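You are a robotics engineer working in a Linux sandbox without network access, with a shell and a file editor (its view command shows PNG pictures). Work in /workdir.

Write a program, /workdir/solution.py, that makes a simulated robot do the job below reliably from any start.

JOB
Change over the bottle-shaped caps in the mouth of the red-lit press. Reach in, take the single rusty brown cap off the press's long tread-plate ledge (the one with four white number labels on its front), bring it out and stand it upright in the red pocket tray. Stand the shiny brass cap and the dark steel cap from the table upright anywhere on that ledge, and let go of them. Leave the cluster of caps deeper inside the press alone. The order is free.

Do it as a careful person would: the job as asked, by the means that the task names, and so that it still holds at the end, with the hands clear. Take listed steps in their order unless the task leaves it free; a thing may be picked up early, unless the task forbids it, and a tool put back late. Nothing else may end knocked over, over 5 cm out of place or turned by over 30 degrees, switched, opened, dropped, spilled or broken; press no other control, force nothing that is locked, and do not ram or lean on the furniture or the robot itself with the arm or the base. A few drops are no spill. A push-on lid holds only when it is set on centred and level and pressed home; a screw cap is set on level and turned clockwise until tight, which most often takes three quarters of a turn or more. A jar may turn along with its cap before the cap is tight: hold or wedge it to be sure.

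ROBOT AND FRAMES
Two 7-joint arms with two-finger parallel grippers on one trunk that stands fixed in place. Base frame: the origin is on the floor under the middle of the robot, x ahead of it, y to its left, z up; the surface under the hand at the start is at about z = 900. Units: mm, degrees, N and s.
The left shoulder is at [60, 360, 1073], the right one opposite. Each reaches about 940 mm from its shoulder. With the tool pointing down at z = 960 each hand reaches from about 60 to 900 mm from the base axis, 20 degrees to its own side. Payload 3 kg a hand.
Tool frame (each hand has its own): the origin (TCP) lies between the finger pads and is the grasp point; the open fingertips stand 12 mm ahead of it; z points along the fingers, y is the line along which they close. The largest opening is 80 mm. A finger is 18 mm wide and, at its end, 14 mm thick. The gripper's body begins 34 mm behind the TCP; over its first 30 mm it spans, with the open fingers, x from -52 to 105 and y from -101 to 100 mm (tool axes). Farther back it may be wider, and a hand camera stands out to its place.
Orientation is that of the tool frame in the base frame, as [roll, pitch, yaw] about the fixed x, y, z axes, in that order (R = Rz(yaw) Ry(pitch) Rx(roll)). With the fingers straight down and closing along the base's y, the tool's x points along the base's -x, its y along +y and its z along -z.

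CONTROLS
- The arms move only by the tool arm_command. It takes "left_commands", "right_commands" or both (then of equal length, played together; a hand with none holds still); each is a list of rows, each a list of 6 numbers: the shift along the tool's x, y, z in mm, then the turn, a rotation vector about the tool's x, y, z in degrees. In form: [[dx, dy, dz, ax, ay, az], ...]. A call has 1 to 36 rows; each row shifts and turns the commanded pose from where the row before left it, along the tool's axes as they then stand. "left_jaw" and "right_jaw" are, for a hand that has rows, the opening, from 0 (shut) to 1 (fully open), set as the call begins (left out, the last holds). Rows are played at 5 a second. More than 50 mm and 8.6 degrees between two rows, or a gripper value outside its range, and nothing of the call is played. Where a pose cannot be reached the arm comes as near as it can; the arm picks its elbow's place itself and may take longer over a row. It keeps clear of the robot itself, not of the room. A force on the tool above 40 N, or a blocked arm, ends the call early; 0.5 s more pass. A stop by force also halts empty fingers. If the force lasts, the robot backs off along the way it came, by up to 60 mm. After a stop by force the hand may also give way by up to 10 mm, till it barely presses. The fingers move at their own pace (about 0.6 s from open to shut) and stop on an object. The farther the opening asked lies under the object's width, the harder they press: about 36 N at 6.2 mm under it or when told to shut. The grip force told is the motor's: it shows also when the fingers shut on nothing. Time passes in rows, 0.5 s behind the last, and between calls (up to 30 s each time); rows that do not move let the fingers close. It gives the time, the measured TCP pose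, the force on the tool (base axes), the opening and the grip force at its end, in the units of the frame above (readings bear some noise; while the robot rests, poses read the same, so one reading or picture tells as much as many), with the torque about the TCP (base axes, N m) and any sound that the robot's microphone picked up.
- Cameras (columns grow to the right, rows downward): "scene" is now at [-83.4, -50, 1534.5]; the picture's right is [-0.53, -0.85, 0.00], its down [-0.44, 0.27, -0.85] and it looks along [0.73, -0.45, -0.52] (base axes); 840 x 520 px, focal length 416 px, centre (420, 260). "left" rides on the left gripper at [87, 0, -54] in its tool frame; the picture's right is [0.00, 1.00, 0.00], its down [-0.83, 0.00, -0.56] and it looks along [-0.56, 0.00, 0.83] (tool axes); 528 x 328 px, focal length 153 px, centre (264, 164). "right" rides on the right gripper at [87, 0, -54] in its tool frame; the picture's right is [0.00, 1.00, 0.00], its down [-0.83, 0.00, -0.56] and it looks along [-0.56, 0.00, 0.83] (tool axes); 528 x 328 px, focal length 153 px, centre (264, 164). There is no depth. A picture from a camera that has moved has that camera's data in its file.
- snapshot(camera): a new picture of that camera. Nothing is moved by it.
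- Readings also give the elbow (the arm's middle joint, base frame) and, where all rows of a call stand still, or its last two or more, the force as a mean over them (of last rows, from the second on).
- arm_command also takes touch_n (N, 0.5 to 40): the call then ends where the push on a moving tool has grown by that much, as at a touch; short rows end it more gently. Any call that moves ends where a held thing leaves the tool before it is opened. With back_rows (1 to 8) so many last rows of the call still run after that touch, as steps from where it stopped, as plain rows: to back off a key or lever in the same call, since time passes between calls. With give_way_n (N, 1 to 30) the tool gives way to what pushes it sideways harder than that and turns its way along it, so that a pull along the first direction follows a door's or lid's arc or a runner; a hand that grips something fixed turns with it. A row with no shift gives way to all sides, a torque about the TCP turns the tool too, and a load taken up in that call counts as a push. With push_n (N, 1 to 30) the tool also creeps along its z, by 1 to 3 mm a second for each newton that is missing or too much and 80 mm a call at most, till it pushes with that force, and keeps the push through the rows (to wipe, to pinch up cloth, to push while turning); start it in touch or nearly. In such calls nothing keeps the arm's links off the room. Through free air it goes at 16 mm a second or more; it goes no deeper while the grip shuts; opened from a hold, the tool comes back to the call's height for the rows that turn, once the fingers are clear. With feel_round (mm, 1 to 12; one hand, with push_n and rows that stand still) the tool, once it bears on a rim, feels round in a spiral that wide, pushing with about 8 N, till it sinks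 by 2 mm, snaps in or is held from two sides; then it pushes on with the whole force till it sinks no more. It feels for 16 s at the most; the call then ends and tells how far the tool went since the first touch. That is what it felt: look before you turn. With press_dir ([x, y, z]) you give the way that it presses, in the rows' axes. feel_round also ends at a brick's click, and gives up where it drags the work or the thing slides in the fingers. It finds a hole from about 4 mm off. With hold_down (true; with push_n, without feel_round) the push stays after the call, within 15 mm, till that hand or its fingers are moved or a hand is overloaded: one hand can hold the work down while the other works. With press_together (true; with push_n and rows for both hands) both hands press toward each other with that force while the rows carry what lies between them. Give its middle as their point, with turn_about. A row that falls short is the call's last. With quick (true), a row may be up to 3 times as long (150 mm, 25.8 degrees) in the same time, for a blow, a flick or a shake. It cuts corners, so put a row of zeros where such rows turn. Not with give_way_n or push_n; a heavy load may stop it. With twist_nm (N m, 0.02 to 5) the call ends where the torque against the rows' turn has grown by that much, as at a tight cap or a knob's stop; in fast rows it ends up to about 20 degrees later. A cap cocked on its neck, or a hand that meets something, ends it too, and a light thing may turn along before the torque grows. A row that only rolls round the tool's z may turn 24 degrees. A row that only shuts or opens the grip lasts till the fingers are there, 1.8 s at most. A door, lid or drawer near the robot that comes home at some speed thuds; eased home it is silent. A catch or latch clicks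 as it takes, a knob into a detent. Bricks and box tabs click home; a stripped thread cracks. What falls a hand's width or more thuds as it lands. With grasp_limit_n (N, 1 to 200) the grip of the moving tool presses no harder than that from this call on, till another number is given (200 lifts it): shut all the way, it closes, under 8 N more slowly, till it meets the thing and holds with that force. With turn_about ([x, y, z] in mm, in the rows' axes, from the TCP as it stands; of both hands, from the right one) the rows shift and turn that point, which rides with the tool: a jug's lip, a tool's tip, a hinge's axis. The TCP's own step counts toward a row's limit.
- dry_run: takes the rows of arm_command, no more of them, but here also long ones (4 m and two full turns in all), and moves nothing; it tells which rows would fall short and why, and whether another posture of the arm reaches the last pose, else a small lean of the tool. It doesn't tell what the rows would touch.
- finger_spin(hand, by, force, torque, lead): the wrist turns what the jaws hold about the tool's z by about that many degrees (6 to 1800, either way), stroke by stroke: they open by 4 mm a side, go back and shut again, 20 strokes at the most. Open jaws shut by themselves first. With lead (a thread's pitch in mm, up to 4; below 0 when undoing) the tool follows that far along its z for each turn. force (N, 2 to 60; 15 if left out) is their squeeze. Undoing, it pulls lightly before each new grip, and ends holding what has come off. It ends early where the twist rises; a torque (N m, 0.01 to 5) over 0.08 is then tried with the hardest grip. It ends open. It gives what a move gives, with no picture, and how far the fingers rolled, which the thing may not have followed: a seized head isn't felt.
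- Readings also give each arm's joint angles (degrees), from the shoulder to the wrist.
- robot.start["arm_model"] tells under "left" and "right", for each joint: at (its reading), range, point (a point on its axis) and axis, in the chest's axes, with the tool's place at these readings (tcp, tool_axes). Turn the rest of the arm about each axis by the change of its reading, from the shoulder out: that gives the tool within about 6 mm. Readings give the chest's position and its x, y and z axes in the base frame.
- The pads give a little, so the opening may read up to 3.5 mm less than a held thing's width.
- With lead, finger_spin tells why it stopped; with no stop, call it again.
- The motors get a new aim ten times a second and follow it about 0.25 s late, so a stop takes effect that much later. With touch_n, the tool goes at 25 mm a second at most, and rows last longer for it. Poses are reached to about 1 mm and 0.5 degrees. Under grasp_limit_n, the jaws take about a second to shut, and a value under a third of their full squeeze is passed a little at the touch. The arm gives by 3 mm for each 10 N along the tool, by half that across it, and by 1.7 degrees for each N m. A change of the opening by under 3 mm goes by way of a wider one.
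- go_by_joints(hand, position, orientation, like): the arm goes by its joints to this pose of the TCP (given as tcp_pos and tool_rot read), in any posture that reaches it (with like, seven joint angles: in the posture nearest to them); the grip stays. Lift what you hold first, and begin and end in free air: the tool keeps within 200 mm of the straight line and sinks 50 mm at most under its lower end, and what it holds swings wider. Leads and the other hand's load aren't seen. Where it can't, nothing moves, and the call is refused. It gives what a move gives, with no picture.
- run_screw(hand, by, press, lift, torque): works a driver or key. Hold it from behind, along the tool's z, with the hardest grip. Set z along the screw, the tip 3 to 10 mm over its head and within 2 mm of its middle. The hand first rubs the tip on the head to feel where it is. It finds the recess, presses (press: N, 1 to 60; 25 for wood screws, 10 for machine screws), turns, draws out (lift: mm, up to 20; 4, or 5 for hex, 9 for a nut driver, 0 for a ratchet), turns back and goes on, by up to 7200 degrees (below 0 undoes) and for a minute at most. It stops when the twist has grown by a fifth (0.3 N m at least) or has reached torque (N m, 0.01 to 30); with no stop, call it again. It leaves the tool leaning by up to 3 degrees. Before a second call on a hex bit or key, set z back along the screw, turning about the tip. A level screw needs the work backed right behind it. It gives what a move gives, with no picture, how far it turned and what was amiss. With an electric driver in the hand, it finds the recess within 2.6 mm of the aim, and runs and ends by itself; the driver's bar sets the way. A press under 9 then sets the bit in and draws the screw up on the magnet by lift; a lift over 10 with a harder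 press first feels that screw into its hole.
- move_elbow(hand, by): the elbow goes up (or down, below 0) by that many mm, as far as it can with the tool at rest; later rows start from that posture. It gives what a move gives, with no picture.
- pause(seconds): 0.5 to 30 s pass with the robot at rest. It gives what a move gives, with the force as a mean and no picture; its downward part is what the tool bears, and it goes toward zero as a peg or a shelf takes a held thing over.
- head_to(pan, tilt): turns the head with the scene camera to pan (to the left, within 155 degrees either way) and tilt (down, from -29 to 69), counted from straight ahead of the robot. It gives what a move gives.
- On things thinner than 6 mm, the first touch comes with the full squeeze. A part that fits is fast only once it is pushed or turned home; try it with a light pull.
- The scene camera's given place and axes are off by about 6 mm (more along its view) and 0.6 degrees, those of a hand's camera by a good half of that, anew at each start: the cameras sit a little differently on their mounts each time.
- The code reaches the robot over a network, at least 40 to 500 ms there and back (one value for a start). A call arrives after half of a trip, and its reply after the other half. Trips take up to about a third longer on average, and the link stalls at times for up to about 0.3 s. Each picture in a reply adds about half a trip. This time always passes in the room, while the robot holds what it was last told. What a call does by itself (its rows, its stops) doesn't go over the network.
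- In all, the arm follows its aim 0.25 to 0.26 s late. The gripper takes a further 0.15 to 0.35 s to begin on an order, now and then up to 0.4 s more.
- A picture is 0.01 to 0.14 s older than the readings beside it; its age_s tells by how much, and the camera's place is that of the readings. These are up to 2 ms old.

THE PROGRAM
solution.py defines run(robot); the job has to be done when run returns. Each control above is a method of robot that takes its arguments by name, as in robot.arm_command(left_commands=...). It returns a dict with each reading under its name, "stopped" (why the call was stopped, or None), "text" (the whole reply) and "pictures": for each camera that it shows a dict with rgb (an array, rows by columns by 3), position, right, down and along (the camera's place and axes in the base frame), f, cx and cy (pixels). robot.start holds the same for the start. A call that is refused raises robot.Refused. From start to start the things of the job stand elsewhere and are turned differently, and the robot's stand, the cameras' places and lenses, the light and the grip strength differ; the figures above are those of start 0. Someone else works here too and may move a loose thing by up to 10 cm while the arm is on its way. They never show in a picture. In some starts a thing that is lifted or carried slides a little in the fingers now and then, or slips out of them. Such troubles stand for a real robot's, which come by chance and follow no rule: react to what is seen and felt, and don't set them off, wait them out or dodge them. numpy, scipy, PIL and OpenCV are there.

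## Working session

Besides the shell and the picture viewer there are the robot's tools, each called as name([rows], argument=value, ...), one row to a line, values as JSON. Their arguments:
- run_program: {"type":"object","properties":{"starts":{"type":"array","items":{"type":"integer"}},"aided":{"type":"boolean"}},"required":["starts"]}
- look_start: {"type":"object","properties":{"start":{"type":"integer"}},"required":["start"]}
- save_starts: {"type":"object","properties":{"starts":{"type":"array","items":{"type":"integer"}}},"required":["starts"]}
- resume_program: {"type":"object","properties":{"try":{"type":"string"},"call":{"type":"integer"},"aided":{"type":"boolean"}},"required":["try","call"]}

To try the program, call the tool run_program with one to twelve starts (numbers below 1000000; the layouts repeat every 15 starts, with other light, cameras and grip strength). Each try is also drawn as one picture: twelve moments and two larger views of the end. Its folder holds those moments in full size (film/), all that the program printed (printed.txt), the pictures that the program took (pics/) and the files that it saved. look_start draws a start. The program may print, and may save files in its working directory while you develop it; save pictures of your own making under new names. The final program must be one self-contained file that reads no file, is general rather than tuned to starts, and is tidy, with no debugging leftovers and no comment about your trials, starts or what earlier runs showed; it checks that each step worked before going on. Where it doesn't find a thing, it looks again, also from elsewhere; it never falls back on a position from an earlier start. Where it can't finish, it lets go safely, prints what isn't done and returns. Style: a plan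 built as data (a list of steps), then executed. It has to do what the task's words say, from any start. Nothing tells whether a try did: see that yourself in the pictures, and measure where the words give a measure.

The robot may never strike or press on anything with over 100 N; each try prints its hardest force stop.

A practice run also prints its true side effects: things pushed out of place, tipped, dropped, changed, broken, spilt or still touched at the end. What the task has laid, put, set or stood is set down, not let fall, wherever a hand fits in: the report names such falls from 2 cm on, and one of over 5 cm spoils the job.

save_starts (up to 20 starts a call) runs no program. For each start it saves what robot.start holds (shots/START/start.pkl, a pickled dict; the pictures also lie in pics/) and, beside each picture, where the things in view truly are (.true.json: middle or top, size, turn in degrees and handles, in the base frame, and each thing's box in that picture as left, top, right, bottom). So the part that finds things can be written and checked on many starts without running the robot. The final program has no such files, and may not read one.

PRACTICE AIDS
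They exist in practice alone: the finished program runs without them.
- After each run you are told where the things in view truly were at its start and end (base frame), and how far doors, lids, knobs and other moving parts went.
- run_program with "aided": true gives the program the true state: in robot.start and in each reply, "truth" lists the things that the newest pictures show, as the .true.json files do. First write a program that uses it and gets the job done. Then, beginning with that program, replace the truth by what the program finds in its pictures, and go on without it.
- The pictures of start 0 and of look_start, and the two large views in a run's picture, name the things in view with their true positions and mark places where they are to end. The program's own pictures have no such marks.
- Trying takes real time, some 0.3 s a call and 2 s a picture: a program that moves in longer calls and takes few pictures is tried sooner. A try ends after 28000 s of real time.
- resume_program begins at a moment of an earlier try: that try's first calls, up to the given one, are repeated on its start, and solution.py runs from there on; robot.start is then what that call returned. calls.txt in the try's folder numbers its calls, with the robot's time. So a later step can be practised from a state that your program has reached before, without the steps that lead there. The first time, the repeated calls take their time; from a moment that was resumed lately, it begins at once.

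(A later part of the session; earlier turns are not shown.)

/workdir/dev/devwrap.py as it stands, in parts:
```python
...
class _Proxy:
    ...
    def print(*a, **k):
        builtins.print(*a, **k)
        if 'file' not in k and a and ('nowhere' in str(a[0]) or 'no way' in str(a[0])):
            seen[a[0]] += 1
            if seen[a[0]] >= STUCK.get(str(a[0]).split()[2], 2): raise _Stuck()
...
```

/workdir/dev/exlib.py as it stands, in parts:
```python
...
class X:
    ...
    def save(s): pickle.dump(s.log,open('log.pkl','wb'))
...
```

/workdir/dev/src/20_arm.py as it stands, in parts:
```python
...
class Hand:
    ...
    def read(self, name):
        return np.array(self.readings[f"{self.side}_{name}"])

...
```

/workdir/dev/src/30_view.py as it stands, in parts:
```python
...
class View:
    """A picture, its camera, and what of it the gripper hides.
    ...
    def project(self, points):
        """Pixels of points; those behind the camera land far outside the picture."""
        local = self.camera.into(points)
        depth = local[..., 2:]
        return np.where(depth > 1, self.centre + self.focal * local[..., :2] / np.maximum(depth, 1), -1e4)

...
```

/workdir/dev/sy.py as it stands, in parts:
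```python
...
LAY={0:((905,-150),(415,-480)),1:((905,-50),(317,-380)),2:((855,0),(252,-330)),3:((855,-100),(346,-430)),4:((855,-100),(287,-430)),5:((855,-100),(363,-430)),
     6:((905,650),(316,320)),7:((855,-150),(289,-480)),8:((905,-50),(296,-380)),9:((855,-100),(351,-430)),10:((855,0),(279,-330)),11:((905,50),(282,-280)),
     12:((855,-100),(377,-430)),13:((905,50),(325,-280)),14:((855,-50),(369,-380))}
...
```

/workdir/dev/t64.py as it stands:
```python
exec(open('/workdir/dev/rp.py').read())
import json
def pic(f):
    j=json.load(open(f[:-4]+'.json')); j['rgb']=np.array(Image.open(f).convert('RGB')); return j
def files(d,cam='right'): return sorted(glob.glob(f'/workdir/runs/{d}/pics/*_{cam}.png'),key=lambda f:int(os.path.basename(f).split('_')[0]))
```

```bash
cd /workdir/dev; sed -n 300,600p src/40_job.py; cat devwrap.py
```

```text
        self.hand.grip()
        return squared(cap.into(self.hand.pose))

    def _go_to_grasp(self, cap):
        """Goes to where the best grasp of a cap begins; returns its route, and the opening that it needs."""
        if cap.upright:
            return self._go(grasp_routes(standing_grasps(cap, self.kind), self.cell.ledge)), OPEN
        for skew, opening in LYING_GRIPS:
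            with suppress(Unreachable):
                grasps = lying_grasps(cap, self.kind, skew, opening)
                return self._go(grasp_routes(grasps, self.cell.ledge), opening), opening
        raise Unreachable("the fingers cannot get round the cap")

    def _pick(self):
        cap = self.cell.caps[self.kind]
        self._choose_hand(cap)
        (hover, grasp, lifted, *away), opening = self._go_to_grasp(cap)
        view = self._look()
        self.cell.notice(view, but=self.kind)
        seen = self._still_there(view, cap)
        aim = grasp.shifted(seen.foot - cap.foot)
        self.checked.clear()
        self.misses = 0
        try:
            self.held = self._close_on_standing(seen, aim) if cap.upright else self._close_on_lying(seen, aim, opening)
        except Setback:
            self.hand.set_jaw(opening)
            self.hand.glide(hover)
            raise
        gripped = self.hand.pose
        if self.cell.in_place(self.kind):   # it fell there, and only has to be set down properly
            self.hand.glide(gripped.shifted(10 * UP), step=10)
            self.hand.creep(gripped.shifted(-6 * UP))
            return self._release()
        self.hand.glide(gripped.shifted(lifted.origin - grasp.origin), step=15)
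        self.retreat = away[0]
        self.hand.glide(*away, step=25)
        self._check_hold()

    def _nudge(self):
        """Pushes a lying cap out of a place where the fingers cannot get round it."""
        cap = self.cell.caps[self.kind]
        self.cell.clutter.make_way(cap)
        obstacles = self.cell.obstacles(self.kind) + brinks(self.cell.ledge)
        hover, start, end, _ = self._go(nudge_routes(cap, obstacles, self.hand.home), SHUT)
        seen = self._still_there(self._look(), cap)
        self.doubt = True
        self.hand.set_jaw(SHUT)
        if not self.hand.creep(start.shifted(seen.foot - cap.foot), 5.0):
            if start.origin[2] > cap.middle[2] + CAP_RADIUS + RAKE_HOVER:
                self.hand.creep(self.hand.pose.shifted(-2 * RAKE_HOVER * UP), 1.0)
            began = self.hand.pose
            self.hand.creep(began.shifted(end.origin - start.origin), 5.0, touch=12.0)
            self.cell.caps[self.kind] = seen.shifted((self.hand.pose.origin - began.origin) * LEVEL / 2)
            self.hand.glide(self.hand.pose.shifted(15 * UP), step=10)
            hover = hover.shifted(self.hand.pose.origin - start.origin)
        self.hand.glide(hover)
        self.hand.set_jaw(OPEN)

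    def _check_hold(self):
        """Looks at how the cap sits in the fingers, and returns that view."""
        view = self._look()
        if 20 < standing_tilt(self.held) < 80:
            self.held = held_cap(view, self.kind, self.hand.pose, self.held) or self.held
        return view

    def _hover(self, offers, tray_matters=False):
        """Carries the cap to just above where it is to be set down; returns the pose for that."""
        *lead, above, pose = self._go(offers)
        before = self.held
        view = self._check_hold()
        self.cell.notice(view, but=self.kind)
        if tray_matters:
            was = self.cell.tray.origin
            self._see_tray(view)
            if np.linalg.norm(self.cell.tray.origin - was) > 8:
                raise Setback("the tray has been moved")
        if self.held.axis @ before.axis < 0.997 or np.linalg.norm(self.held.foot - before.foot) > 8:
            raise Slip("the cap slid in the fingers")
        self.retreat = lead[-1]
        self.hand.glide(*lead[1:], above, step=25)
        return pose

    def _touch_down(self, level, slack):
        """Lowers the cap till it touches; tells whether that was within so many mm of a level."""
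        def height():
            cap = self.held.out_of(self.hand.pose)
            return min(cap.foot[2], cap.top[2]) - CAP_RADIUS * np.hypot(*cap.axis[:2]) - level

        touched = self.hand.creep(self.hand.pose.shifted(-(height() + slack + 6) * UP))
        return touched and abs(height()) < slack

    def _release(self):
        """Lets go and draws back; a cap that should stand is looked at."""
        cap = settled(self.held.out_of(self.hand.pose))
        self.cell.caps[self.kind], self.held = cap, None
        self.fallen.discard(self.kind)
        self.hand.set_jaw(OPEN)
        self.hand.glide(backed(self.hand.pose))
        if cap.upright:
            self._still_there(self._look(), cap)

    def _put_in_tray(self):
        pose = self._hover(standing_routes(self.held, self.cell.pocket_spots(self.kind)), tray_matters=True)
        for offset in self.POCKET_TRIES:
            self._glimpse_tray(self._check_hold())
            foot = self.held.out_of(self.hand.pose).foot
            shift = min((self.cell.pockets() - foot) * LEVEL, key=np.linalg.norm)
            above = self.hand.pose.shifted(shift + offset * unit(pose.axes[:, 2] * LEVEL))
            self.hand.glide(above, step=5)
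            if self._touch_down(POCKET_Z, 10):
                self._glimpse_tray(self._look())
                self.cell.caps[self.kind] = self.held.out_of(self.hand.pose)
                if self.cell.in_place(self.kind):
                    return self._release()
            self.hand.glide(above, step=10)
        self.misses += 1
        raise Setback("the cap does not go into a pocket")

    def _put_on_level(self, level, offers):
        self._hover(offers)
        above = self.hand.pose
        if not self._touch_down(level, 16):
            self.hand.glide(above, step=10)
            self.misses += 1
            raise Setback("the cap did not come to rest where it should")
        self._release()

    def _put_on_ledge(self):
        spots = self.cell.ledge_spots(self.kind, self.hand.arm.shoulder)
        self._put_on_level(LEDGE_Z, ledge_routes(self.held, spots, self.cell.ledge))

    def _put_on_table(self):
        """Stands the cap on the table, or else lays it there, to be gripped anew."""
        spots = self.cell.table_spots(self.kind, (self.hand.home + self.main.home) / 2)
        if regrips_needed(self.held, self.kind) < 2 and self.misses < 2:
            with suppress(Unreachable):
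                return self._put_on_level(TABLE_Z, standing_routes(self.held, spots))
        self._put_on_level(TABLE_Z, laying_routes(self.held, spots))

    def _put(self):
        if regrips_needed(self.held, self.kind) == 0 and not self.misses:
            with suppress(Unreachable):
                if self.kind != "rusty":
                    return self._put_on_ledge()
                if self.hand is self.main:
                    return self._put_in_tray()
        self._put_on_table()

    # ---- steps that do the work

    def move_cap(self, kind):
        self.kind = kind
        for _ in range(9):
            if self.held is not None:
                self._put()
                continue
            self._locate()
            if self.cell.in_place(kind) and kind not in self.fallen:
                return
            try:
                self._pick()
            except Unreachable:
                if self.cell.caps[kind].upright:
                    raise
                self._nudge()
        raise Setback("it takes too many grips")

    def check_cap(self, kind):
        """Looks at a cap once more, and puts it right if need be."""
        if kind in self.checked or self.given_up.count(kind) > 1:
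            return
        self.kind = kind
        if self.held is None and not self.doubt and kind in self.cell.caps and self.cell.in_place(kind):
            self._choose_hand(self.cell.caps[kind])
            view = self._look_from(self._close_views(self.cell.caps[kind], 70))
            if kind == "rusty":
                self._see_tray(view)
            self._still_there(view, self.cell.caps[kind])
        self.move_cap(kind)
        self.checked.add(kind)

    def clear_hand(self):
        self.kind = None
        self._go(view_routes(self.hand.home, 180, 88, 400))

    def recover(self):
        """Gets ready to try a step again."""
        if not self.hand.holding:
            if self.held is not None:
                self.held = None
                self.cell.caps.pop(self.kind, None)
                self.fallen.add(self.kind)
            self.hand.gripping = False
            if self.retreat is not None:
                with suppress(Setback):
                    self.hand.glide(self.retreat)
            self.hand.set_jaw(OPEN)
        self.doubt = self.held is None

    def give_up(self):
        """Ends a step that has failed, and sets down what the hand still holds."""
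        self.given_up.append(self.kind)
        if self.held is not None:
            with suppress(Setback):
                self._put_on_table()
        if self.held is not None:
            with suppress(Setback):
                self.hand.creep(self.hand.pose.shifted((TABLE_Z - self.hand.pose.origin[2]) * UP))
                self._release()
        self.recover()
        self.doubt = False


def settled(cap):
    """A cap that nearly stands or lies on the table or on the ledge does so exactly."""
    if cap.upright:
        axis, height, within = UP, CAP_HEIGHT / 2, 12
    elif abs(cap.axis[2]) < 0.2:
        axis, height, within = unit(cap.axis * LEVEL), CAP_RADIUS, 7
    else:
        return cap
    sinks = np.array([TABLE_Z, LEDGE_Z]) + height - cap.middle[2]
    sink = next(iter(sinks[np.abs(sinks) < within]), 0)
    return Cap.around(cap.middle + sink * UP, axis)


# ---------------------------------------------------------------- the plan

@dataclass
class Step:
    what: str
    action: Callable
    arguments: tuple = ()
    tries: int = 5
    vital: bool = False


MOST_SLIPS = 20
MOVES = [Step(f"stand the {kind} cap {KINDS[kind]}", Job.move_cap, (kind,)) for kind in ("rusty", "steel", "brass")]
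CHECKS = [Step(f"check the {kind} cap", Job.check_cap, (kind,), tries=3) for kind in ("brass", "steel", "rusty")]
PLAN = [
    Step("find the tray and the ledge", Job.find_places, tries=2, vital=True),
    Step("calibrate the hand's camera on the tray", Job.calibrate_camera, tries=3, vital=True),
    Step("measure the ledge", Job.measure_ledge, tries=2, vital=True),
    *MOVES,
    *CHECKS * 3,    # the later rounds look again only if a cap had to be put right in between
    Step("take the hand clear", Job.clear_hand, tries=2),
]


def carry_out(job, step):
    """Tries a step till it works; tells whether it did."""
    failures = slips = 0
    while failures < step.tries and slips < MOST_SLIPS:
        try:
            step.action(job, *step.arguments)
            return True
        except Setback as setback:
            print(f"{step.what}: {setback}")
            slips += isinstance(setback, Slip)
            failures += not isinstance(setback, Slip)
            job.recover()
    job.give_up()
    return False


def run(robot):
    job = Job(robot)
    for step in PLAN:
        if not carry_out(job, step) and step.vital:
            break
    undone = [f"the {kind} cap is not known to stand {KINDS[kind]}" for kind in KINDS if kind not in job.checked]
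    print("Not done: " + "; ".join(undone) if undone else "All three caps stand in their places.")


# ---- development wrapper: records every call
import pickle as _pickle, time as _time, traceback as _tb
_run = run
STUCK = {'rusty': 6}
class _Stuck(BaseException): pass
class _Proxy:
    def __init__(s, robot): s.r = robot; s.start = robot.start; s.Refused = robot.Refused; s.calls = []; s.log = open('log.txt', 'w'); s.clock = 0
    def __getattr__(s, name):
        def call(**kw):
            import sys
            f = sys._getframe(1); st = []
            while f and len(st) < 7: st.append(f.f_code.co_name); f = f.f_back
            try: o = getattr(s.r, name)(**kw)
            except s.r.Refused as e:
                s.calls.append((name, kw, 'refused', st)); print(len(s.calls), name, 'REFUSED', e, file=s.log, flush=True); raise
            s.calls.append((name, kw, o, st)); s.clock = o.get('clock', s.clock)
            side = kw.get('hand') or kw.get('camera') or ('left' if 'left_commands' in kw else 'right')
            print(len(s.calls), s.clock, name, '<'.join(x for x in st if x not in ('play', 'run', 'carry_out', '<genexpr>', '<module>')), o.get(side + '_tcp_pos', ''), o.get(side + '_grip_width', ''), o.get('stopped') or '', file=s.log, flush=True)
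            return o
        return call
def run(robot):
    p = _Proxy(robot); t = _time.process_time()
    if robot.start.get('clock', 0) > 1:     # resumed: bring the arms to a start posture
        base = _pickle.load(open('/workdir/shots/0/start.pkl', 'rb'))
        for side in ('right', 'left'):
            if robot.start[side + '_tcp_pos'][2] < 1400:
                o = robot.go_by_joints(hand=side, position=[330, -420 if side == 'right' else 420, 1400], orientation=[180, 0, 180], like=[4, -33, -7, 101, -4, 112, -3])
        p.start = {**base, **o, **robot.snapshot(camera='scene')}
    global print
    import builtins, collections; seen = collections.Counter()
    def print(*a, **k):
        builtins.print(*a, **k)
        if 'file' not in k and a and ('nowhere' in str(a[0]) or 'no way' in str(a[0])):
            seen[a[0]] += 1
            if seen[a[0]] >= STUCK.get(str(a[0]).split()[2], 2): raise _Stuck()
    try: _run(p)
    except _Stuck: pass
    finally:
        _pickle.dump((p.start, p.calls), open('calls.pkl', 'wb')); print('cpu', round(_time.process_time() - t), 'clock', p.clock)
```

```bash
cd /workdir/dev; cat t65.py; ls ../runs/027_start419; cat ../runs/027_start419/printed.txt; grep -n "" ../runs/027_start419/calls.txt | sed -n 1,12p
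```

```text
exec(open('/workdir/dev/t64.py').read())
d=sys.argv[1]; lay=int(d[9:])%15; kind=sys.argv[2]; a,b=int(sys.argv[3]),int(sys.argv[4])
exec(open('/workdir/dev/sy.py').read())
F=files(d); job=synth(lay,kind); cell=job.cell; tray,ledge=cell.tray,cell.ledge
S=[]
for f in F[1:5]:
    v=View(pic(f),80.); t=find_tray(v,tray); S.append((v,t))
mount,tray,mis=calibrate(S); grey=table_grey(S[0][0],tray.origin)
V={}
for f in sorted(F+files(d,'left'),key=lambda f:int(os.path.basename(f).split('_')[0])):
    n=int(os.path.basename(f).split('_')[0])
    if n==0 or n>b: continue
    v=View(pic(f),80.,mount if 'right' in f else np.zeros(6),grey); v.mark_press(ledge); V[n]=v
    if len(sys.argv)>5: cell.clutter.update(v)
    if n<a: continue
    c=cell.best_cap(v,kind,0.5)
    print(os.path.basename(f)[:-4],ledge.into(v.camera.origin).round(),v.camera.axes[:,2].round(1),c and (ledge.into(c.middle).round(),c.axis.round(2)))
calls.txt
film
film.png
pics
printed.txt
solution.py
stand the steel cap on the ledge: the fingers are empty
stand the steel cap on the ledge: the fingers are empty
stand the steel cap on the ledge: the fingers are empty
stand the steel cap on the ledge: the fingers are empty
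stand the steel cap on the ledge: the fingers are empty
stand the brass cap on the ledge: the fingers are empty
stand the brass cap on the ledge: the fingers are empty
stand the brass cap on the ledge: the fingers are empty
stand the brass cap on the ledge: it is nowhere to be seen
stand the brass cap on the ledge: it is nowhere to be seen
stand the brass cap on the ledge: it is nowhere to be seen
stand the brass cap on the ledge: it is nowhere to be seen
stand the brass cap on the ledge: it is nowhere to be seen
check the brass cap: it is nowhere to be seen
check the brass cap: it is nowhere to be seen
check the brass cap: it is nowhere to be seen
Not done: the brass cap is not known to stand on the ledge
1:1 3.2 s arm_command
2:2 5.2 s arm_command
3:3 10.0 s head_to
4:4 10.1 s snapshot
5:5 15.8 s go_by_joints
6:6 16.9 s pause
7:7 16.9 s snapshot
8:8 19.6 s go_by_joints
9:9 20.6 s pause
10:10 20.7 s snapshot
11:11 24.2 s go_by_joints
12:12 25.3 s pause
```

```bash
cd /workdir/dev; export OMP_NUM_THREADS=1; cat t64.py; cat sy.py; ls ../runs/027_start419/pics | wc -l;  timeout 500 python t65.py 027_start419 brass 330 480
```

```text
exec(open('/workdir/dev/rp.py').read())
import json
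def pic(f):
    j=json.load(open(f[:-4]+'.json')); j['rgb']=np.array(Image.open(f).convert('RGB')); return j
def files(d,cam='right'): return sorted(glob.glob(f'/workdir/runs/{d}/pics/*_{cam}.png'),key=lambda f:int(os.path.basename(f).split('_')[0]))
exec(open('/workdir/dev/t54.py').read().split("if __name__")[0])
LAY={0:((905,-150),(415,-480)),1:((905,-50),(317,-380)),2:((855,0),(252,-330)),3:((855,-100),(346,-430)),4:((855,-100),(287,-430)),5:((855,-100),(363,-430)),
     6:((905,650),(316,320)),7:((855,-150),(289,-480)),8:((905,-50),(296,-380)),9:((855,-100),(351,-430)),10:((855,0),(279,-330)),11:((905,50),(282,-280)),
     12:((855,-100),(377,-430)),13:((905,50),(325,-280)),14:((855,-50),(369,-380))}
BASE=pickle.load(open('/workdir/shots/0/start.pkl','rb'))
def setq(hand,q):
    p=hand.arm.pose(q); hand.readings=dict(hand.readings)
    hand.readings[hand.side+'_joint angles']=np.degrees(q).tolist(); hand.readings[hand.side+'_tcp_pos']=p.origin.tolist()
    hand.readings[hand.side+'_tool_rot']=Rotation.from_matrix(p.axes).as_euler('xyz',degrees=True).tolist()
def synth(lay,kind='steel'):
    (lx,ly),(tx,ty)=LAY[lay]; job=Job(Fake(BASE,[],0))
    for h in job.hands:
        q,ok=h.arm.solve(h.parking.origin[None],h.parking.axes[None],np.radians([[4,-33,-7,101,-4,112,-3]]),60); setq(h,q[0])
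        def swing(q,h=h): setq(h,q); return True
        h.swing=swing; h.lens={'grey':1}
    if lay!=6: job.hand,job.idle=job.hands[1],job.hands[0]
    job.main=job.hand; job.cell=Cell(Pose.level(tx,ty,900,0),Pose.level(lx,ly,1166,0)); job.kind=kind
    g=job.cell.clutter.grid
    job.cell.clutter._mark(((np.abs(g[...,0]-tx-198)<80)&(np.abs(g[...,1]-ty+130)<125))|((np.abs(g[...,0]-tx-180)<48)&(np.abs(g[...,1]-ty-220)<62)),1)
    return job
def lying(job,x,y,az): return Cap.around(job.cell.ledge.out_of([x,y,918.2-1166]),heading(az))
def tryit(f):
    t=time.time()
    try: r=f()
    except Unreachable: r=None
    return r,round(time.time()-t,1)
414
331_right [-638.  -86.  -46.] [-0.1 -0.3 -1. ] (array([-473., -174., -227.]), array([0., 0., 1.]))
339_right [ -86. -235.  250.] [ 0.  0. -1.] (array([-483., -172., -227.]), array([0., 0., 1.]))
343_right [-213. -230.  -41.] [-0.1  0.  -1. ] None
348_right [-300. -142.  -86.] [ 0.4 -0.3 -0.9] None
352_right [-325. -245. -108.] [ 0.7  0.1 -0.7] None
360_right [-326. -245.  -78.] [ 0.7  0.1 -0.7] None
364_right [-440.  -38.  -58.] [-0.7  0.2 -0.7] None
371_right [-439.  -37.  -88.] [-0.7  0.2 -0.7] (array([-488., -168., -227.]), array([0., 0., 1.]))
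375_right [-607.   11.  -41.] [ 0.2 -0.1 -1. ] (array([-484., -169., -227.]), array([0., 0., 1.]))
378_right [-545.  -25. -121.] [ 0.2 -0.1 -1. ] (array([-486., -167., -227.]), array([0., 0., 1.]))
384_right [-607.   11.  -13.] [ 0.2 -0.1 -1. ] (array([-486., -167., -227.]), array([0., 0., 1.]))
387_right [-134. -255.  -12.] [ 0.2  0.  -1. ] None
394_right [ -75. -255.  224.] [ 0.2  0.  -1. ] None
398_right [-500. -124.  -41.] [ 0.  -0.2 -1. ] (array([-487., -168., -227.]), array([0., 0., 1.]))
401_right [-488. -196. -123.] [ 0.  -0.2 -1. ] (array([-488., -165., -227.]), array([0., 0., 1.]))
410_right [-496.  -24.   62.] [ 0.2 -0.  -1. ] (array([-646.,  -16., -248.]), array([ 0.77, -0.64,  0.  ]))
413_right [-661.   -9.  -40.] [-0.1  0.1 -1. ] (array([-647.,  -14., -248.]), array([ 0.76, -0.64,  0.  ]))
427_right [-628.  115.  -87.] [-0.1 -0.5 -0.9] (array([-646.,  -15., -248.]), array([ 0.77, -0.64,  0.  ]))
430_right [-589.  -61.  -74.] [-0.2  0.2 -1. ] (array([-645.,  -15., -248.]), array([ 0.77, -0.64,  0.  ]))
438_right [-589.  -62.  -45.] [-0.2  0.2 -1. ] None
442_right [-258. -136. -120.] [ 0.9  0.3 -0.3] None
450_right [-89. -55. 250.] [ 0.  0. -1.] (array([-135., -325., -248.]), array([0.17, 0.99, 0.  ]))
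454_right [-151. -323.  -40.] [-0.1  0.  -1. ] (array([-137., -322., -248.]), array([0.17, 0.99, 0.  ]))
459_right [-201. -438.  -86.] [ 0.2  0.4 -0.9] (array([-137., -324., -248.]), array([0.14, 0.99, 0.  ]))
462_right [-152. -439. -126.] [-0.  -0.1 -1. ] (array([-140., -343., -248.]), array([-0.19, -0.98,  0.  ]))
470_right [-154. -440. -127.] [-0.  -0.1 -1. ] (array([-165., -490., -227.]), array([0., 0., 1.]))
479_right [-498.  176.   62.] [ 0.2  0.  -1. ] (array([-673.,  161., -227.]), array([0., 0., 1.]))
```

```bash
cd /workdir/dev; export OMP_NUM_THREADS=1; sed -n 428,490p ../runs/027_start419/calls.txt | tr '\n' ';'; echo; cat pics.py; python pics.py 027_start419 442 450 454 459 462 470 479
```

```text
428 941.0 s go_by_joints;429 942.1 s pause;430 942.3 s snapshot;431 945.9 s go_by_joints;432 947.0 s pause;433 947.0 s snapshot;434 950.5 s go_by_joints;435 951.6 s pause;436 951.7 s snapshot;437 954.5 s go_by_joints;438 955.6 s pause;439 955.7 s snapshot;440 959.2 s go_by_joints;441 961.0 s go_by_joints;442 962.1 s pause;443 962.2 s snapshot;444 964.1 s go_by_joints;445 965.2 s pause;446 965.3 s snapshot;447 967.0 s go_by_joints;448 969.9 s go_by_joints;449 970.9 s pause;450 971.0 s snapshot;451 973.1 s go_by_joints;452 974.8 s go_by_joints;453 975.9 s pause;454 976.0 s snapshot;455 978.5 s go_by_joints;456 980.8 s go_by_joints;457 981.9 s pause;458 982.0 s snapshot;459 985.2 s go_by_joints;460 988.1 s go_by_joints;461 991.1 s go_by_joints;462 992.1 s pause;463 992.2 s snapshot;464 993.5 s arm_command;465 995.1 s arm_command;466 998.3 s go_by_joints;467 1001.2 s go_by_joints;468 1004.1 s go_by_joints;469 1005.1 s pause;470 1005.2 s snapshot;471 1007.0 s go_by_joints;472 1008.0 s pause;473 1008.1 s snapshot;474 1011.0 s go_by_joints;475 1013.3 s go_by_joints;476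 1015.3 s go_by_joints;477 1017.4 s go_by_joints;478 1018.5 s pause;479 1018.6 s snapshot;480 1021.7 s go_by_joints;481 1024.5 s go_by_joints;482 1027.3 s go_by_joints;483 1028.4 s pause;484 1028.5 s snapshot;485 1031.2 s go_by_joints;486 1033.9 s go_by_joints;487 1035.0 s pause;488 1035.0 s snapshot;489 1038.5 s go_by_joints;490 1039.5 s pause;
exec(open('/workdir/dev/rp.py').read())
ims=[]; S=None
for a in sys.argv[1:]:
    if '_' in a: S={n:e for n,_,e in snaps(a)}; continue
    n=min(k for k in S if k>=int(a))
    im=np.array(list(S[n]['pictures'].values())[0]['rgb'])[...,:3].copy(); cv2.putText(im,str(n),(3,14),0,0.5,(0,255,255),1); ims.append(im)
mont(ims,2 if len(ims)<=4 else 3,'/tmp/a.png',1 if len(ims)<=4 else 0.85)Traceback (most recent call last):
  File "/workdir/dev/pics.py", line 4, in <module>
    if '_' in a: S={n:e for n,_,e in snaps(a)}; continue
                                     ~~~~~^^^
  File "<string>", line 30, in snaps
  File "<string>", line 14, in loadcalls
FileNotFoundError: [Errno 2] No such file or directory: '/workdir/runs/027_start419/calls.pkl'
```

```bash
cd /workdir/dev; cat > upics.py <<'E'
import sys,glob,cv2,numpy as np
from PIL import Image
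d=sys.argv[1]; ims=[]
for n in sys.argv[2:]:
    f=glob.glob(f'/workdir/runs/{d}/pics/{int(n):03d}_*.png')[0]
    im=np.array(Image.open(f).convert('RGB').resize((528,328))).copy(); cv2.putText(im,n,(3,16),0,0.6,(0,255,255),2); ims.append(im)
k=2 if len(ims)<=4 else 3
while len(ims)%k: ims.append(ims[0]*0)
Image.fromarray(np.vstack([np.hstack(ims[i:i+k]) for i in range(0,len(ims),k)])).save('/tmp/a.png')
E
ls ../runs/027_start419/pics | grep png | awk -F_ '$1>=398 && $1<=480' | tr '\n' ' '; python upics.py 027_start419 401 410 413 427 430 438
```

```text
398_right.png 401_right.png 410_right.png 413_right.png 427_right.png 430_right.png 438_right.png 442_right.png 450_right.png 454_right.png 459_right.png 462_right.png 470_right.png 479_right.png 
```

View /tmp/a.png

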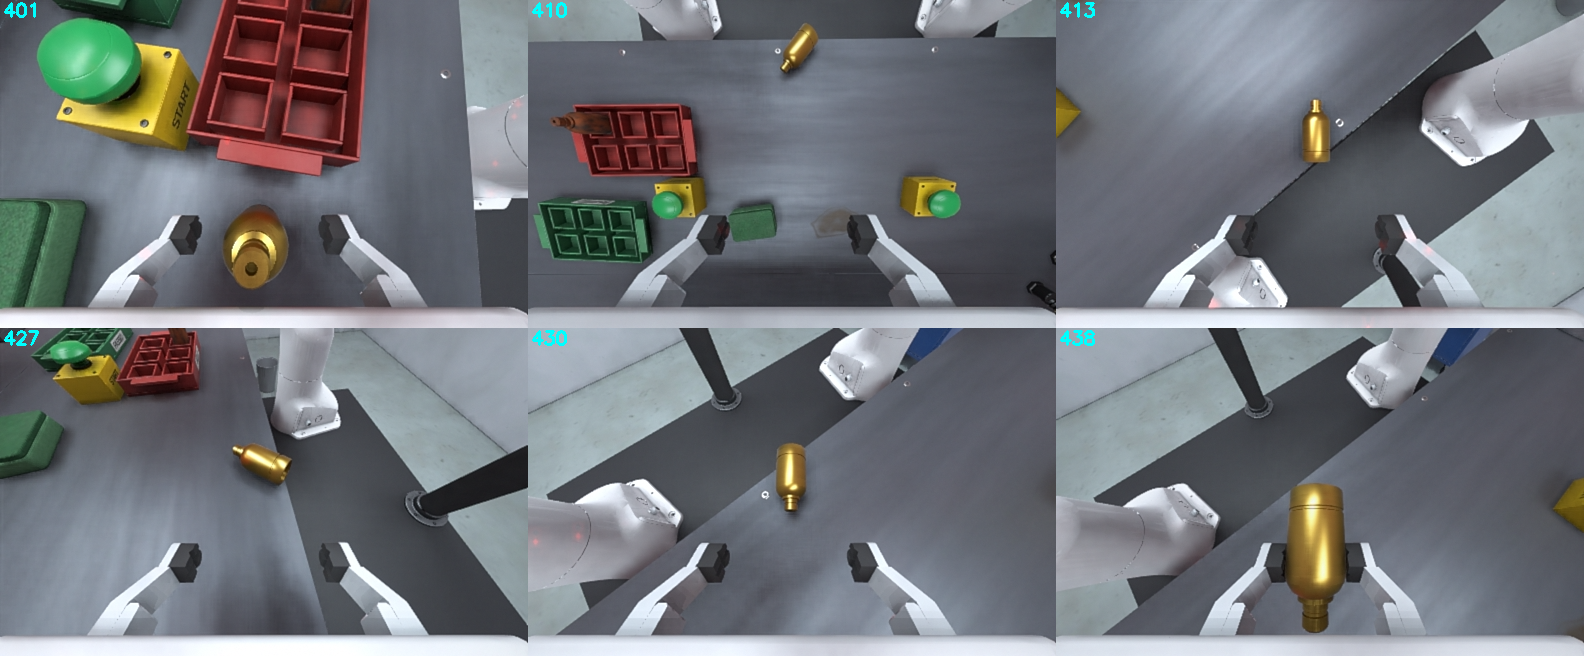

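```bash
cd /workdir/dev; export OMP_NUM_THREADS=1; cat rp.py | head -50; cat drops.py; cat t54.py | head -40
```

```text
exec(open('/workdir/dev/off.py').read())
class Stop(BaseException): pass
class Fake:
    class Refused(Exception): pass
    def __init__(s,start,calls,upto): s.start,s.calls,s.upto,s.n=start,calls,upto,0
    def __getattr__(s,name):
        def call(**kw):
            if s.n>=s.upto or s.n>=len(s.calls): raise Stop()
            c=s.calls[s.n]; s.n+=1
            if c[0]!=name: print('DIVERGED at',s.n,name,c[0]); raise Stop()
            if c[2]=='refused': raise s.Refused()
            return c[2]
        return call
def loadcalls(d): return pickle.load(open('/workdir/runs/'+d+'/calls.pkl','rb'))
def replay(d,upto,own=False):
    """replays first upto calls; returns job, frames at the stop"""
    start,calls=loadcalls(d)
    r=Fake(start,calls,upto)
    fn=run
    if own:
        g={'__name__':'sol'}; import types; m=types.ModuleType('sol'); sys.modules['sol']=m
        exec(compile(open('/workdir/runs/'+d+'/solution.py').read(),'sol','exec'),m.__dict__); fn=m._run
    try: fn(r)
    except Stop as e:
        tb=e.__traceback__; fr={}
        while tb: fr[tb.tb_frame.f_code.co_name]=tb.tb_frame.f_locals; tb=tb.tb_next
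        return [v for k,v in fr.items() if 'job' in v][0]['job'],fr
def snaps(d):
    """(call number, stack, entry for mkview/toolpose/truecaps)"""
    start,calls=loadcalls(d); last=start; out=[]
    for n,(name,kw,o,st) in enumerate(calls,1):
        if o=='refused': continue
        if 'right_tcp_pos' in o: last=o
        if name=='snapshot': out.append((n,st,dict(pictures=o['pictures'],readings=last,truth=o.get('truth',[]))))
    return out
exec(open('/workdir/dev/rp.py').read())
def axes_of(t):
    if t['tilt']<3: return UP
    s=np.sin(np.radians(t['tilt'])); return s*heading(t['yaw']+90)+np.cos(np.radians(t['tilt']))*UP
for d in sys.argv[1:]:
    start,calls=loadcalls(d); T={}; print(d); cur=None; ld=trueledge(start['truth']); last=start; lost=None
    for n,(name,kw,o,st) in enumerate(calls,1):
        if o=='refused': continue
        if 'right_tcp_pos' in o: last=o
        for t in o.get('truth',[]):
            if t['name'] in NAMES.values() and not (t['centre'][0]>1000 and t['centre'][2]<1100):
                T[t['name']]=t
                if lost==t['name']: print('       landed at ledge+',(t['centre']-ld.origin).round()[:2],'z',t['centre'][2],'tilt',t['tilt'],'yaw',t['yaw']); lost=None
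                if cur and cur[2]==t['name']:
                    s=cur[0]; tool=Pose(np.array(last[s+'_tcp_pos']),Rotation.from_euler('xyz',last[s+'_tool_rot'],degrees=True).as_matrix())
                    m=tool.into(t['centre'])
                    if np.linalg.norm(m-cur[3])>3.5: print(f'[slid@{n}',(m-cur[3]).round(),'tilt',t['tilt'],end='] '); cur[3]=m
        for s in('left','right'):
            if kw.get(s+'_jaw',1)<0.4 and '_nudge' not in st and not cur:
                tool=Pose(np.array(o[s+'_tcp_pos']),Rotation.from_euler('xyz',o[s+'_tool_rot'],degrees=True).as_matrix())
                t=min(T.values(),key=lambda t:np.linalg.norm(tool.origin-t['centre']))
                cur=[s,o['clock'],t['name'],tool.into(t['centre'])]
                print(' ',n,t['name'][:5],'tilt',t['tilt'],'mid',cur[3].round(),'tooltilt',round(np.degrees(np.arccos(-tool.axes[2,2]))),'w',o[s+'_grip_width'],end=' -> ')
        if cur and cur[0]+'_grip_width' in o:
            if o[cur[0]+'_grip_width']<(8 if d<'023' else 31): print('LOST %.1fs'%(o['clock']-cur[1]),name[:3],'at ledge+',(o[cur[0]+'_tcp_pos']-ld.origin).round()); lost=cur[2]; cur=None
            elif kw.get(cur[0]+'_jaw')==1.0: print('released %.0fs'%(o['clock']-cur[1]),'z',round(o[cur[0]+'_tcp_pos'][2])); cur=None
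exec(open('/workdir/dev/rp.py').read())
def port(d,upto):
    old,fr=replay(d,upto,own=True)
    start,calls=loadcalls(d)
    job=Job(Fake(start,calls,0))
    if old.hand.side=='right': job.hand,job.idle=job.hands[1],job.hands[0]
    job.main=job.hand
    for h,o in zip(job.hands,old.hands): h.readings=o.readings; h.lens=o.lens
    job.cell=Cell(Pose(old.cell.tray.origin,old.cell.tray.axes),Pose(old.cell.ledge.origin,old.cell.ledge.axes))
    job.cell.clutter.taken,job.cell.clutter.nearest,job.cell.clutter.grid=old.cell.clutter.taken,old.cell.clutter.nearest,old.cell.clutter.grid
    job.cell.caps={k:Cap(c.foot,c.axis) for k,c in old.cell.caps.items()}; job.kind=old.kind
    job.held=old.held and Cap(old.held.foot,old.held.axis)
    return job
def plan(job,offers,opening=OPEN,verbose=False):
    pl=job._planner(hand_balls(opening),job.kind); tr=job._planner(hand_balls(OPEN,job.held),job.kind if job.held else None,job.cell.spaces())
    if verbose: print(len(offers),'offers',sum(min(hand_gap(pl.obstacles,p,pl.on_tool) for p in o[0])>=3 for o in offers),'roomy')
    for n,(route,q) in enumerate(islice(pl.choices(offers,job.hand.joints),24)):
        if tr.way(job.hand.joints,q,15): return route
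        if verbose: print('no way',n)
if __name__=='__main__' and sys.argv[0]=='t54.py':
    job=port('021_start141',43+1)
    cap=job.cell.caps['rusty']; print(cap,job.cell.ledge.into(cap.middle))
    for skew,opening in LYING_GRIPS:
        print(skew,plan(job,grasp_routes(lying_grasps(cap,'rusty',skew,opening),job.cell.ledge),opening,True))
    print(plan(job,nudge_routes(cap,job.cell.obstacles('rusty')+brinks(job.cell.ledge),job.hand.home),SHUT,True))
```

```bash
cd /workdir/dev; sed -n 1,254p src/30_view.py | grep -n "class \|def " ; sed -n '/^class Clutter/,$p' src/30_view.py; grep -n "class Clutter" -A70 src/34_caps.py | head -90
```

```text
3:class View:
10:    def __init__(self, picture, opening=None, mount=np.zeros(6), grey=np.full(3, 110.0)):
23:    def remount(self, mount):
28:    def hide_gripper(self, opening):
39:    def hide(self, points):
42:    def mark_press(self, ledge):
49:    def project(self, points):
55:    def rays(self, pixels):
59:    def on_level(self, pixels, z):
63:    def shows(self, points):
67:def sample(image, pixels):
75:def blur(image, sigma):
79:def ramp(values, zero, one):
83:def level_grid(middle, reach, step, z):
90:def rectangle(middle, half, z, spacing, inset):
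105:def trace_lines(view, response, points, directions, reach):
121:def robust_fit(residuals, start, spread, noise=0.3):
133:def line_errors(view, frame, traced):
138:def nudged(pose, change):
142:def refit(view, frame, traced):
154:def redness(view):
160:def spot_tray(view):
176:def match_tray(view, near):
200:def trace_rims(view, tray, reach):
203:    def ridge(pixels, normals):
212:def find_tray(view, near):
224:def calibrate(sightings):
231:    def errors(trial):
248:def table_grey(view, near):
196:class Clutter:
197-    """The green things on the table (a sponge, another tray), mapped as an obstacle."""
198-    REACH, STEP = 900.0, 6.0
199-
200-    def __init__(self, middle):
201-        self.grid = level_grid(middle, self.REACH, self.STEP, TABLE_Z + 20)
202-        self.taken = np.zeros(self.grid.shape[:2], np.uint8)
203-        self.nearest = np.full(self.taken.shape, self.REACH)
204-
205-    def update(self, view):
206-        red, yellow, bright = tints(view)
207-        green = (red < -0.2) & (yellow > 0.12) & (bright < 0.25)
208-        bare = (np.abs(red) < 0.1) & (np.abs(yellow) < 0.08)
209-        seen = view.shows(self.grid) & (unit(view.camera.origin - self.grid)[..., 2] > 0.55)
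210-        for colour, taken in ((bare, 0), (green, 1)):
211-            cells = np.uint8(sample(np.float32(colour), view.project(self.grid)) > 0.5)
212-            self._mark(seen & (cv2.morphologyEx(cells, cv2.MORPH_OPEN, np.ones((3, 3))) > 0), taken)
213-
214-    def make_way(self, cap):
215-        """The map errs on the large side; where a cap lies, there is room for the shut fingers."""
216-        spine = cap.foot + np.outer(np.linspace(-10, CAP_HEIGHT + 10, 12), cap.axis)
217-        self._mark(np.linalg.norm((self.grid[:, :, None] - spine) * LEVEL, axis=-1).min(-1) < CAP_RADIUS + 9, 0)
218-
219-    def _mark(self, cells, taken):
220-        self.taken[cells] = taken
221-        if self.taken.any():
222-            self.nearest = distance_transform_edt(1 - self.taken) * self.STEP
223-
224-    def distance(self, points):
225-        cells = np.clip((points - self.grid[0, 0])[..., :2] / self.STEP, 0, len(self.grid) - 1)
226-        beside, above = sample(self.nearest, cells[..., ::-1]), points[..., 2] - TABLE_Z - TRAY_HEIGHT
227-        return np.where(beside > 0, np.hypot(beside, np.maximum(above, 0)), above)
228-
229-
```

```bash
cd /workdir/dev; export OMP_NUM_THREADS=1; R=$(cd ../runs; ls -d 02[0-8]_*/calls.pkl | xargs -n1 dirname); timeout 550 python drops.py $R > /tmp/drops.txt 2>&1; grep -c LOST /tmp/drops.txt; python - <<'E'
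import re,numpy as np
L=open('/tmp/drops.txt').read().split('\n')
rows=[]
for i,l in enumerate(L):
    m=re.search(r'LOST ([\d.]+)s (\w+) at ledge\+ \[(.*?)\]',l)
    if m and i+1<len(L):
        n=re.search(r'landed at ledge\+ \[(.*?)\] z ([\d.]+) tilt ([\d.]+)',L[i+1])
        if n:
            a=np.array(m.group(3).split(),float); b=np.array(n.group(1).split(),float)
            rows.append((a[2],a[0],a[1],b[0]-a[0],b[1]-a[1],float(n.group(2)),float(n.group(3)),m.group(2)))
rows.sort()
for r in rows: print('z%5.0f x%5.0f y%5.0f  d(%4.0f,%4.0f) z%5.0f tilt%3.0f %s'%r)
E
```

```text
118
z -224 x -272 y   81  d(  -4,   0) z  918 tilt 90 arm
z -219 x -329 y -109  d( 130, -19) z  918 tilt 90 arm
z -218 x -151 y -455  d( 107,  -8) z  918 tilt 90 arm
z -206 x -484 y   47  d( -17,  -6) z  918 tilt 90 arm
z -206 x -188 y -198  d( -12,  -4) z  918 tilt 90 arm
z -206 x -132 y -391  d(   1, -13) z  918 tilt 90 arm
z -205 x -468 y   43  d( -24,   1) z  918 tilt 90 arm
z -205 x -278 y -159  d( -12, -14) z  918 tilt 90 arm
z -205 x -274 y  -72  d(  -4,   9) z  918 tilt 90 arm
z -205 x -190 y  -82  d(  12,  -5) z  918 tilt 90 arm
z -205 x -187 y -284  d(  15,  25) z  918 tilt 90 arm
z -205 x -187 y  -81  d(  13,  -1) z  918 tilt 90 arm
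z -204 x -241 y -106  d(  -6,  11) z  918 tilt 90 arm
z -204 x -216 y -272  d(   9, -10) z  918 tilt 90 arm
z -203 x -399 y  -10  d(  -8,  -3) z  918 tilt 90 arm
z -202 x -156 y -375  d(  25,  -5) z  918 tilt 90 arm
z -196 x -454 y   78  d( -51,  -1) z  941 tilt  7 arm
z -192 x -280 y   79  d(  26, -26) z  918 tilt 90 arm
z -181 x -481 y  -81  d( -24, -53) z  918 tilt 90 arm
z -180 x -616 y -156  d(  -3,  -2) z  939 tilt  0 arm
z -179 x -628 y -122  d(   1,   1) z  939 tilt  0 arm
z -179 x -562 y  116  d(   3,   1) z  939 tilt  0 arm
z -179 x -558 y  116  d(  -1,  -1) z  939 tilt  0 arm
z -179 x -282 y   38  d( -49,  33) z  918 tilt 90 arm
z -178 x -570 y  154  d(  -5,   9) z  939 tilt  0 arm
z -178 x -533 y  168  d(  -1,   1) z  939 tilt  0 arm
z -157 x -329 y    7  d(   2,  12) z  918 tilt 90 pau
z -142 x -394 y    4  d( -84,  10) z  918 tilt 90 arm
z -142 x -312 y  -69  d( -73,  65) z  918 tilt 90 arm
z -140 x -433 y   50  d( -50, -65) z  918 tilt 90 go_
z -140 x -174 y -207  d( -70, 111) z  918 tilt 90 arm
z -139 x -301 y   28  d( 171, 110) z  918 tilt 90 go_
z -131 x -359 y  -86  d( -29, 115) z  918 tilt 90 go_
z -130 x -337 y   63  d(   8,  94) z  918 tilt 90 go_
z -123 x -316 y  -44  d( 147, -72) z  918 tilt 90 go_
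z -122 x -157 y -271  d(  34,  72) z  918 tilt 90 arm
z -120 x -204 y -395  d( 101,  76) z  918 tilt 90 arm
z -119 x -360 y   12  d( -47, -24) z  918 tilt 90 arm
z -118 x -504 y   42  d( -34, -46) z  918 tilt 90 arm
z -118 x -239 y -121  d(  -4,  56) z  918 tilt 90 arm
z -118 x -177 y  109  d(  29,  -6) z  918 tilt 90 arm
z -114 x -316 y  -93  d(  36,  30) z  918 tilt 90 go_
z -114 x -159 y  -97  d( 133, -23) z  918 tilt 90 go_
z -112 x -166 y  -88  d(  34, -10) z  918 tilt 90 go_
z -112 x -159 y -250  d( -36,  51) z  918 tilt 90 go_
z -112 x -157 y -318  d(-258, -41) z  918 tilt 90 arm
z -112 x -157 y -318  d(  26,-237) z  918 tilt 90 arm
z -111 x -635 y  -65  d(  42,  26) z  918 tilt 90 arm
z -111 x -561 y  -66  d( -43, -55) z  939 tilt  0 arm
z -111 x -550 y  -74  d( 101,   7) z  918 tilt 90 arm
z -111 x -533 y   -2  d(  59, -80) z  918 tilt 90 arm
z -111 x -395 y   10  d( -41,  55) z  918 tilt 90 go_
z -111 x -376 y  -24  d(-145, 211) z  918 tilt 90 go_
z -111 x -159 y -298  d( -52,  16) z  918 tilt 90 go_
z -111 x -159 y -202  d( -23, -73) z  918 tilt 90 go_
z -110 x -591 y  -61  d(  -9, -60) z  918 tilt 90 arm
z -110 x -552 y  -76  d( -11, -60) z  939 tilt  0 arm
z -110 x -531 y   21  d(  -9,  21) z  918 tilt 90 arm
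z -110 x -518 y  -95  d(  58,-115) z  918 tilt 90 arm
z -110 x -279 y -151  d( -45,  58) z  918 tilt 90 arm
z -110 x -158 y -252  d(  46, -71) z  918 tilt 90 go_
z -109 x -221 y -120  d( -35,  36) z  918 tilt 90 arm
z -109 x -184 y  -70  d( -77,  73) z  939 tilt  0 go_
z -108 x -498 y    5  d( -98,  54) z  918 tilt 90 arm
z -108 x -273 y -340  d( -22, -97) z  918 tilt 90 arm
z -108 x -194 y -308  d(  41, -54) z  918 tilt 90 arm
z -108 x -158 y  -48  d( -73, -23) z  918 tilt 90 go_
z -107 x -478 y -118  d(  89,  40) z  918 tilt 90 arm
z -107 x -159 y -249  d(-130,  85) z  918 tilt 90 go_
z -106 x -161 y  -51  d(   3,   1) z  939 tilt  0 go_
z -106 x -159 y -199  d( -89,   6) z  918 tilt 90 go_
z -106 x -158 y -200  d( -41,-163) z  918 tilt 90 go_
z -100 x -498 y   41  d(  11, -23) z  918 tilt 90 go_
z  -97 x -307 y  -15  d(  91, 117) z  918 tilt 90 go_
z  -97 x -251 y  -34  d(-391, -49) z  918 tilt 90 go_
z  -97 x -206 y -154  d( -59,  81) z  918 tilt 90 go_
z  -93 x -482 y  168  d(  19, -16) z  918 tilt 90 go_
z  -93 x -160 y -317  d( -33,   4) z  918 tilt 90 arm
z  -80 x -204 y  -48  d(-311, -71) z  918 tilt 90 go_
z  -58 x -180 y -448  d(  30,  65) z  918 tilt 90 go_
z  -43 x -158 y -320  d(-309, -80) z  942 tilt110 arm
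z  -26 x -406 y  -42  d(  -8,  41) z  918 tilt 90 go_
z  -19 x -269 y -367  d(  34, 237) z  918 tilt 90 go_
z   -8 x -200 y -150  d( -50, 166) z  918 tilt 90 go_
z   -2 x -370 y  -23  d(  11,  82) z  918 tilt 90 go_
z    1 x -515 y  163  d( -73,-187) z  918 tilt 90 go_
z   20 x -158 y -297  d( -13,  16) z  918 tilt 90 arm
z   29 x -299 y   -3  d(-827, 626) z   18 tilt 90 go_
z   33 x -318 y -434  d( 118,  16) z  918 tilt 90 go_
z   33 x -159 y -248  d(   4, -30) z  918 tilt 90 arm
z   50 x -159 y -103  d(-237, 135) z  918 tilt 90 arm
z   62 x -163 y  -98  d( -14, -10) z  918 tilt 90 arm
z   67 x -157 y -312  d( -91, 183) z  918 tilt 90 arm
z   68 x -159 y -343  d( 165,  22) z  918 tilt 90 arm
z   71 x -159 y -251  d(  47, -16) z  918 tilt 90 arm
z   72 x  -31 y -200  d( -18,   0) z 1205 tilt  0 arm
z   78 x -187 y -191  d(-127,-319) z  918 tilt 90 go_
z   79 x -148 y -191  d(-312, 211) z  918 tilt 90 go_
z   81 x -192 y -238  d(  79, 200) z  918 tilt 90 go_
z   84 x  -70 y -249  d(-290, 342) z  918 tilt 90 arm
z   86 x -158 y -250  d(  29,  64) z  918 tilt 90 arm
z   86 x  -32 y  -50  d(  65,-279) z  918 tilt 90 arm
z   87 x -157 y -338  d( 136,-115) z 1184 tilt 90 arm
z   87 x -157 y -248  d( -57,-284) z  918 tilt 90 arm
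z   87 x  -38 y -248  d(-307,-225) z  944 tilt 90 arm
z   90 x  -39 y  -96  d(-110, -30) z  918 tilt 90 arm
z   91 x -159 y -298  d( 184,-183) z  918 tilt 90 arm
z   92 x  -22 y -400  d(  33, -68) z  918 tilt 90 arm
z   94 x -230 y -104  d( 164,  99) z  918 tilt 90 go_
z  103 x -159 y -127  d( -37,-188) z  918 tilt 90 go_
z  117 x -154 y -192  d(-119,  72) z  918 tilt 90 go_
z  136 x -112 y -399  d( 194,-219) z  934 tilt 90 go_
z  146 x  -99 y -375  d( -85, 287) z  918 tilt 90 go_
z  155 x  -92 y -350  d(-529,-278) z  918 tilt 90 go_
z  156 x  -92 y -301  d(-197, 210) z  918 tilt 90 go_
z  162 x  -89 y -316  d( -31, 104) z  918 tilt 90 go_
```

```bash
cd /workdir/dev; export OMP_NUM_THREADS=1; cat > t70.py <<'E'
exec(open('/workdir/dev/t64.py').read())
exec(open('/workdir/dev/sy.py').read())
ims=[]
for n in range(400,412):
    d=f'026_start{n}'; lay=n%15; F=files(d,'left' if lay==6 else 'right'); v=View(pic(F[1]),80.)
    (lx,ly),(tx,ty)=LAY[lay]
    im=pic(F[1])['rgb'].copy()
    for x,c in ((200,(255,255,0)),(250,(0,255,255))):
        p=v.project(np.array([[x,ty+d_,900.] for d_ in np.linspace(-300,300,13)]))
        for u in p: cv2.circle(im,(int(u[0]),int(u[1])),2,c,-1)
    cv2.putText(im,f'{lay} lx={lx}',(3,316),0,0.6,(0,255,255),2); ims.append(im[:200] if 0 else im)
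Image.fromarray(np.vstack([np.hstack(ims[i:i+4]) for i in range(0,12,4)])).resize((1584,738)).save('/tmp/a.png')
E
python t70.py
```

```text
(no output)
```

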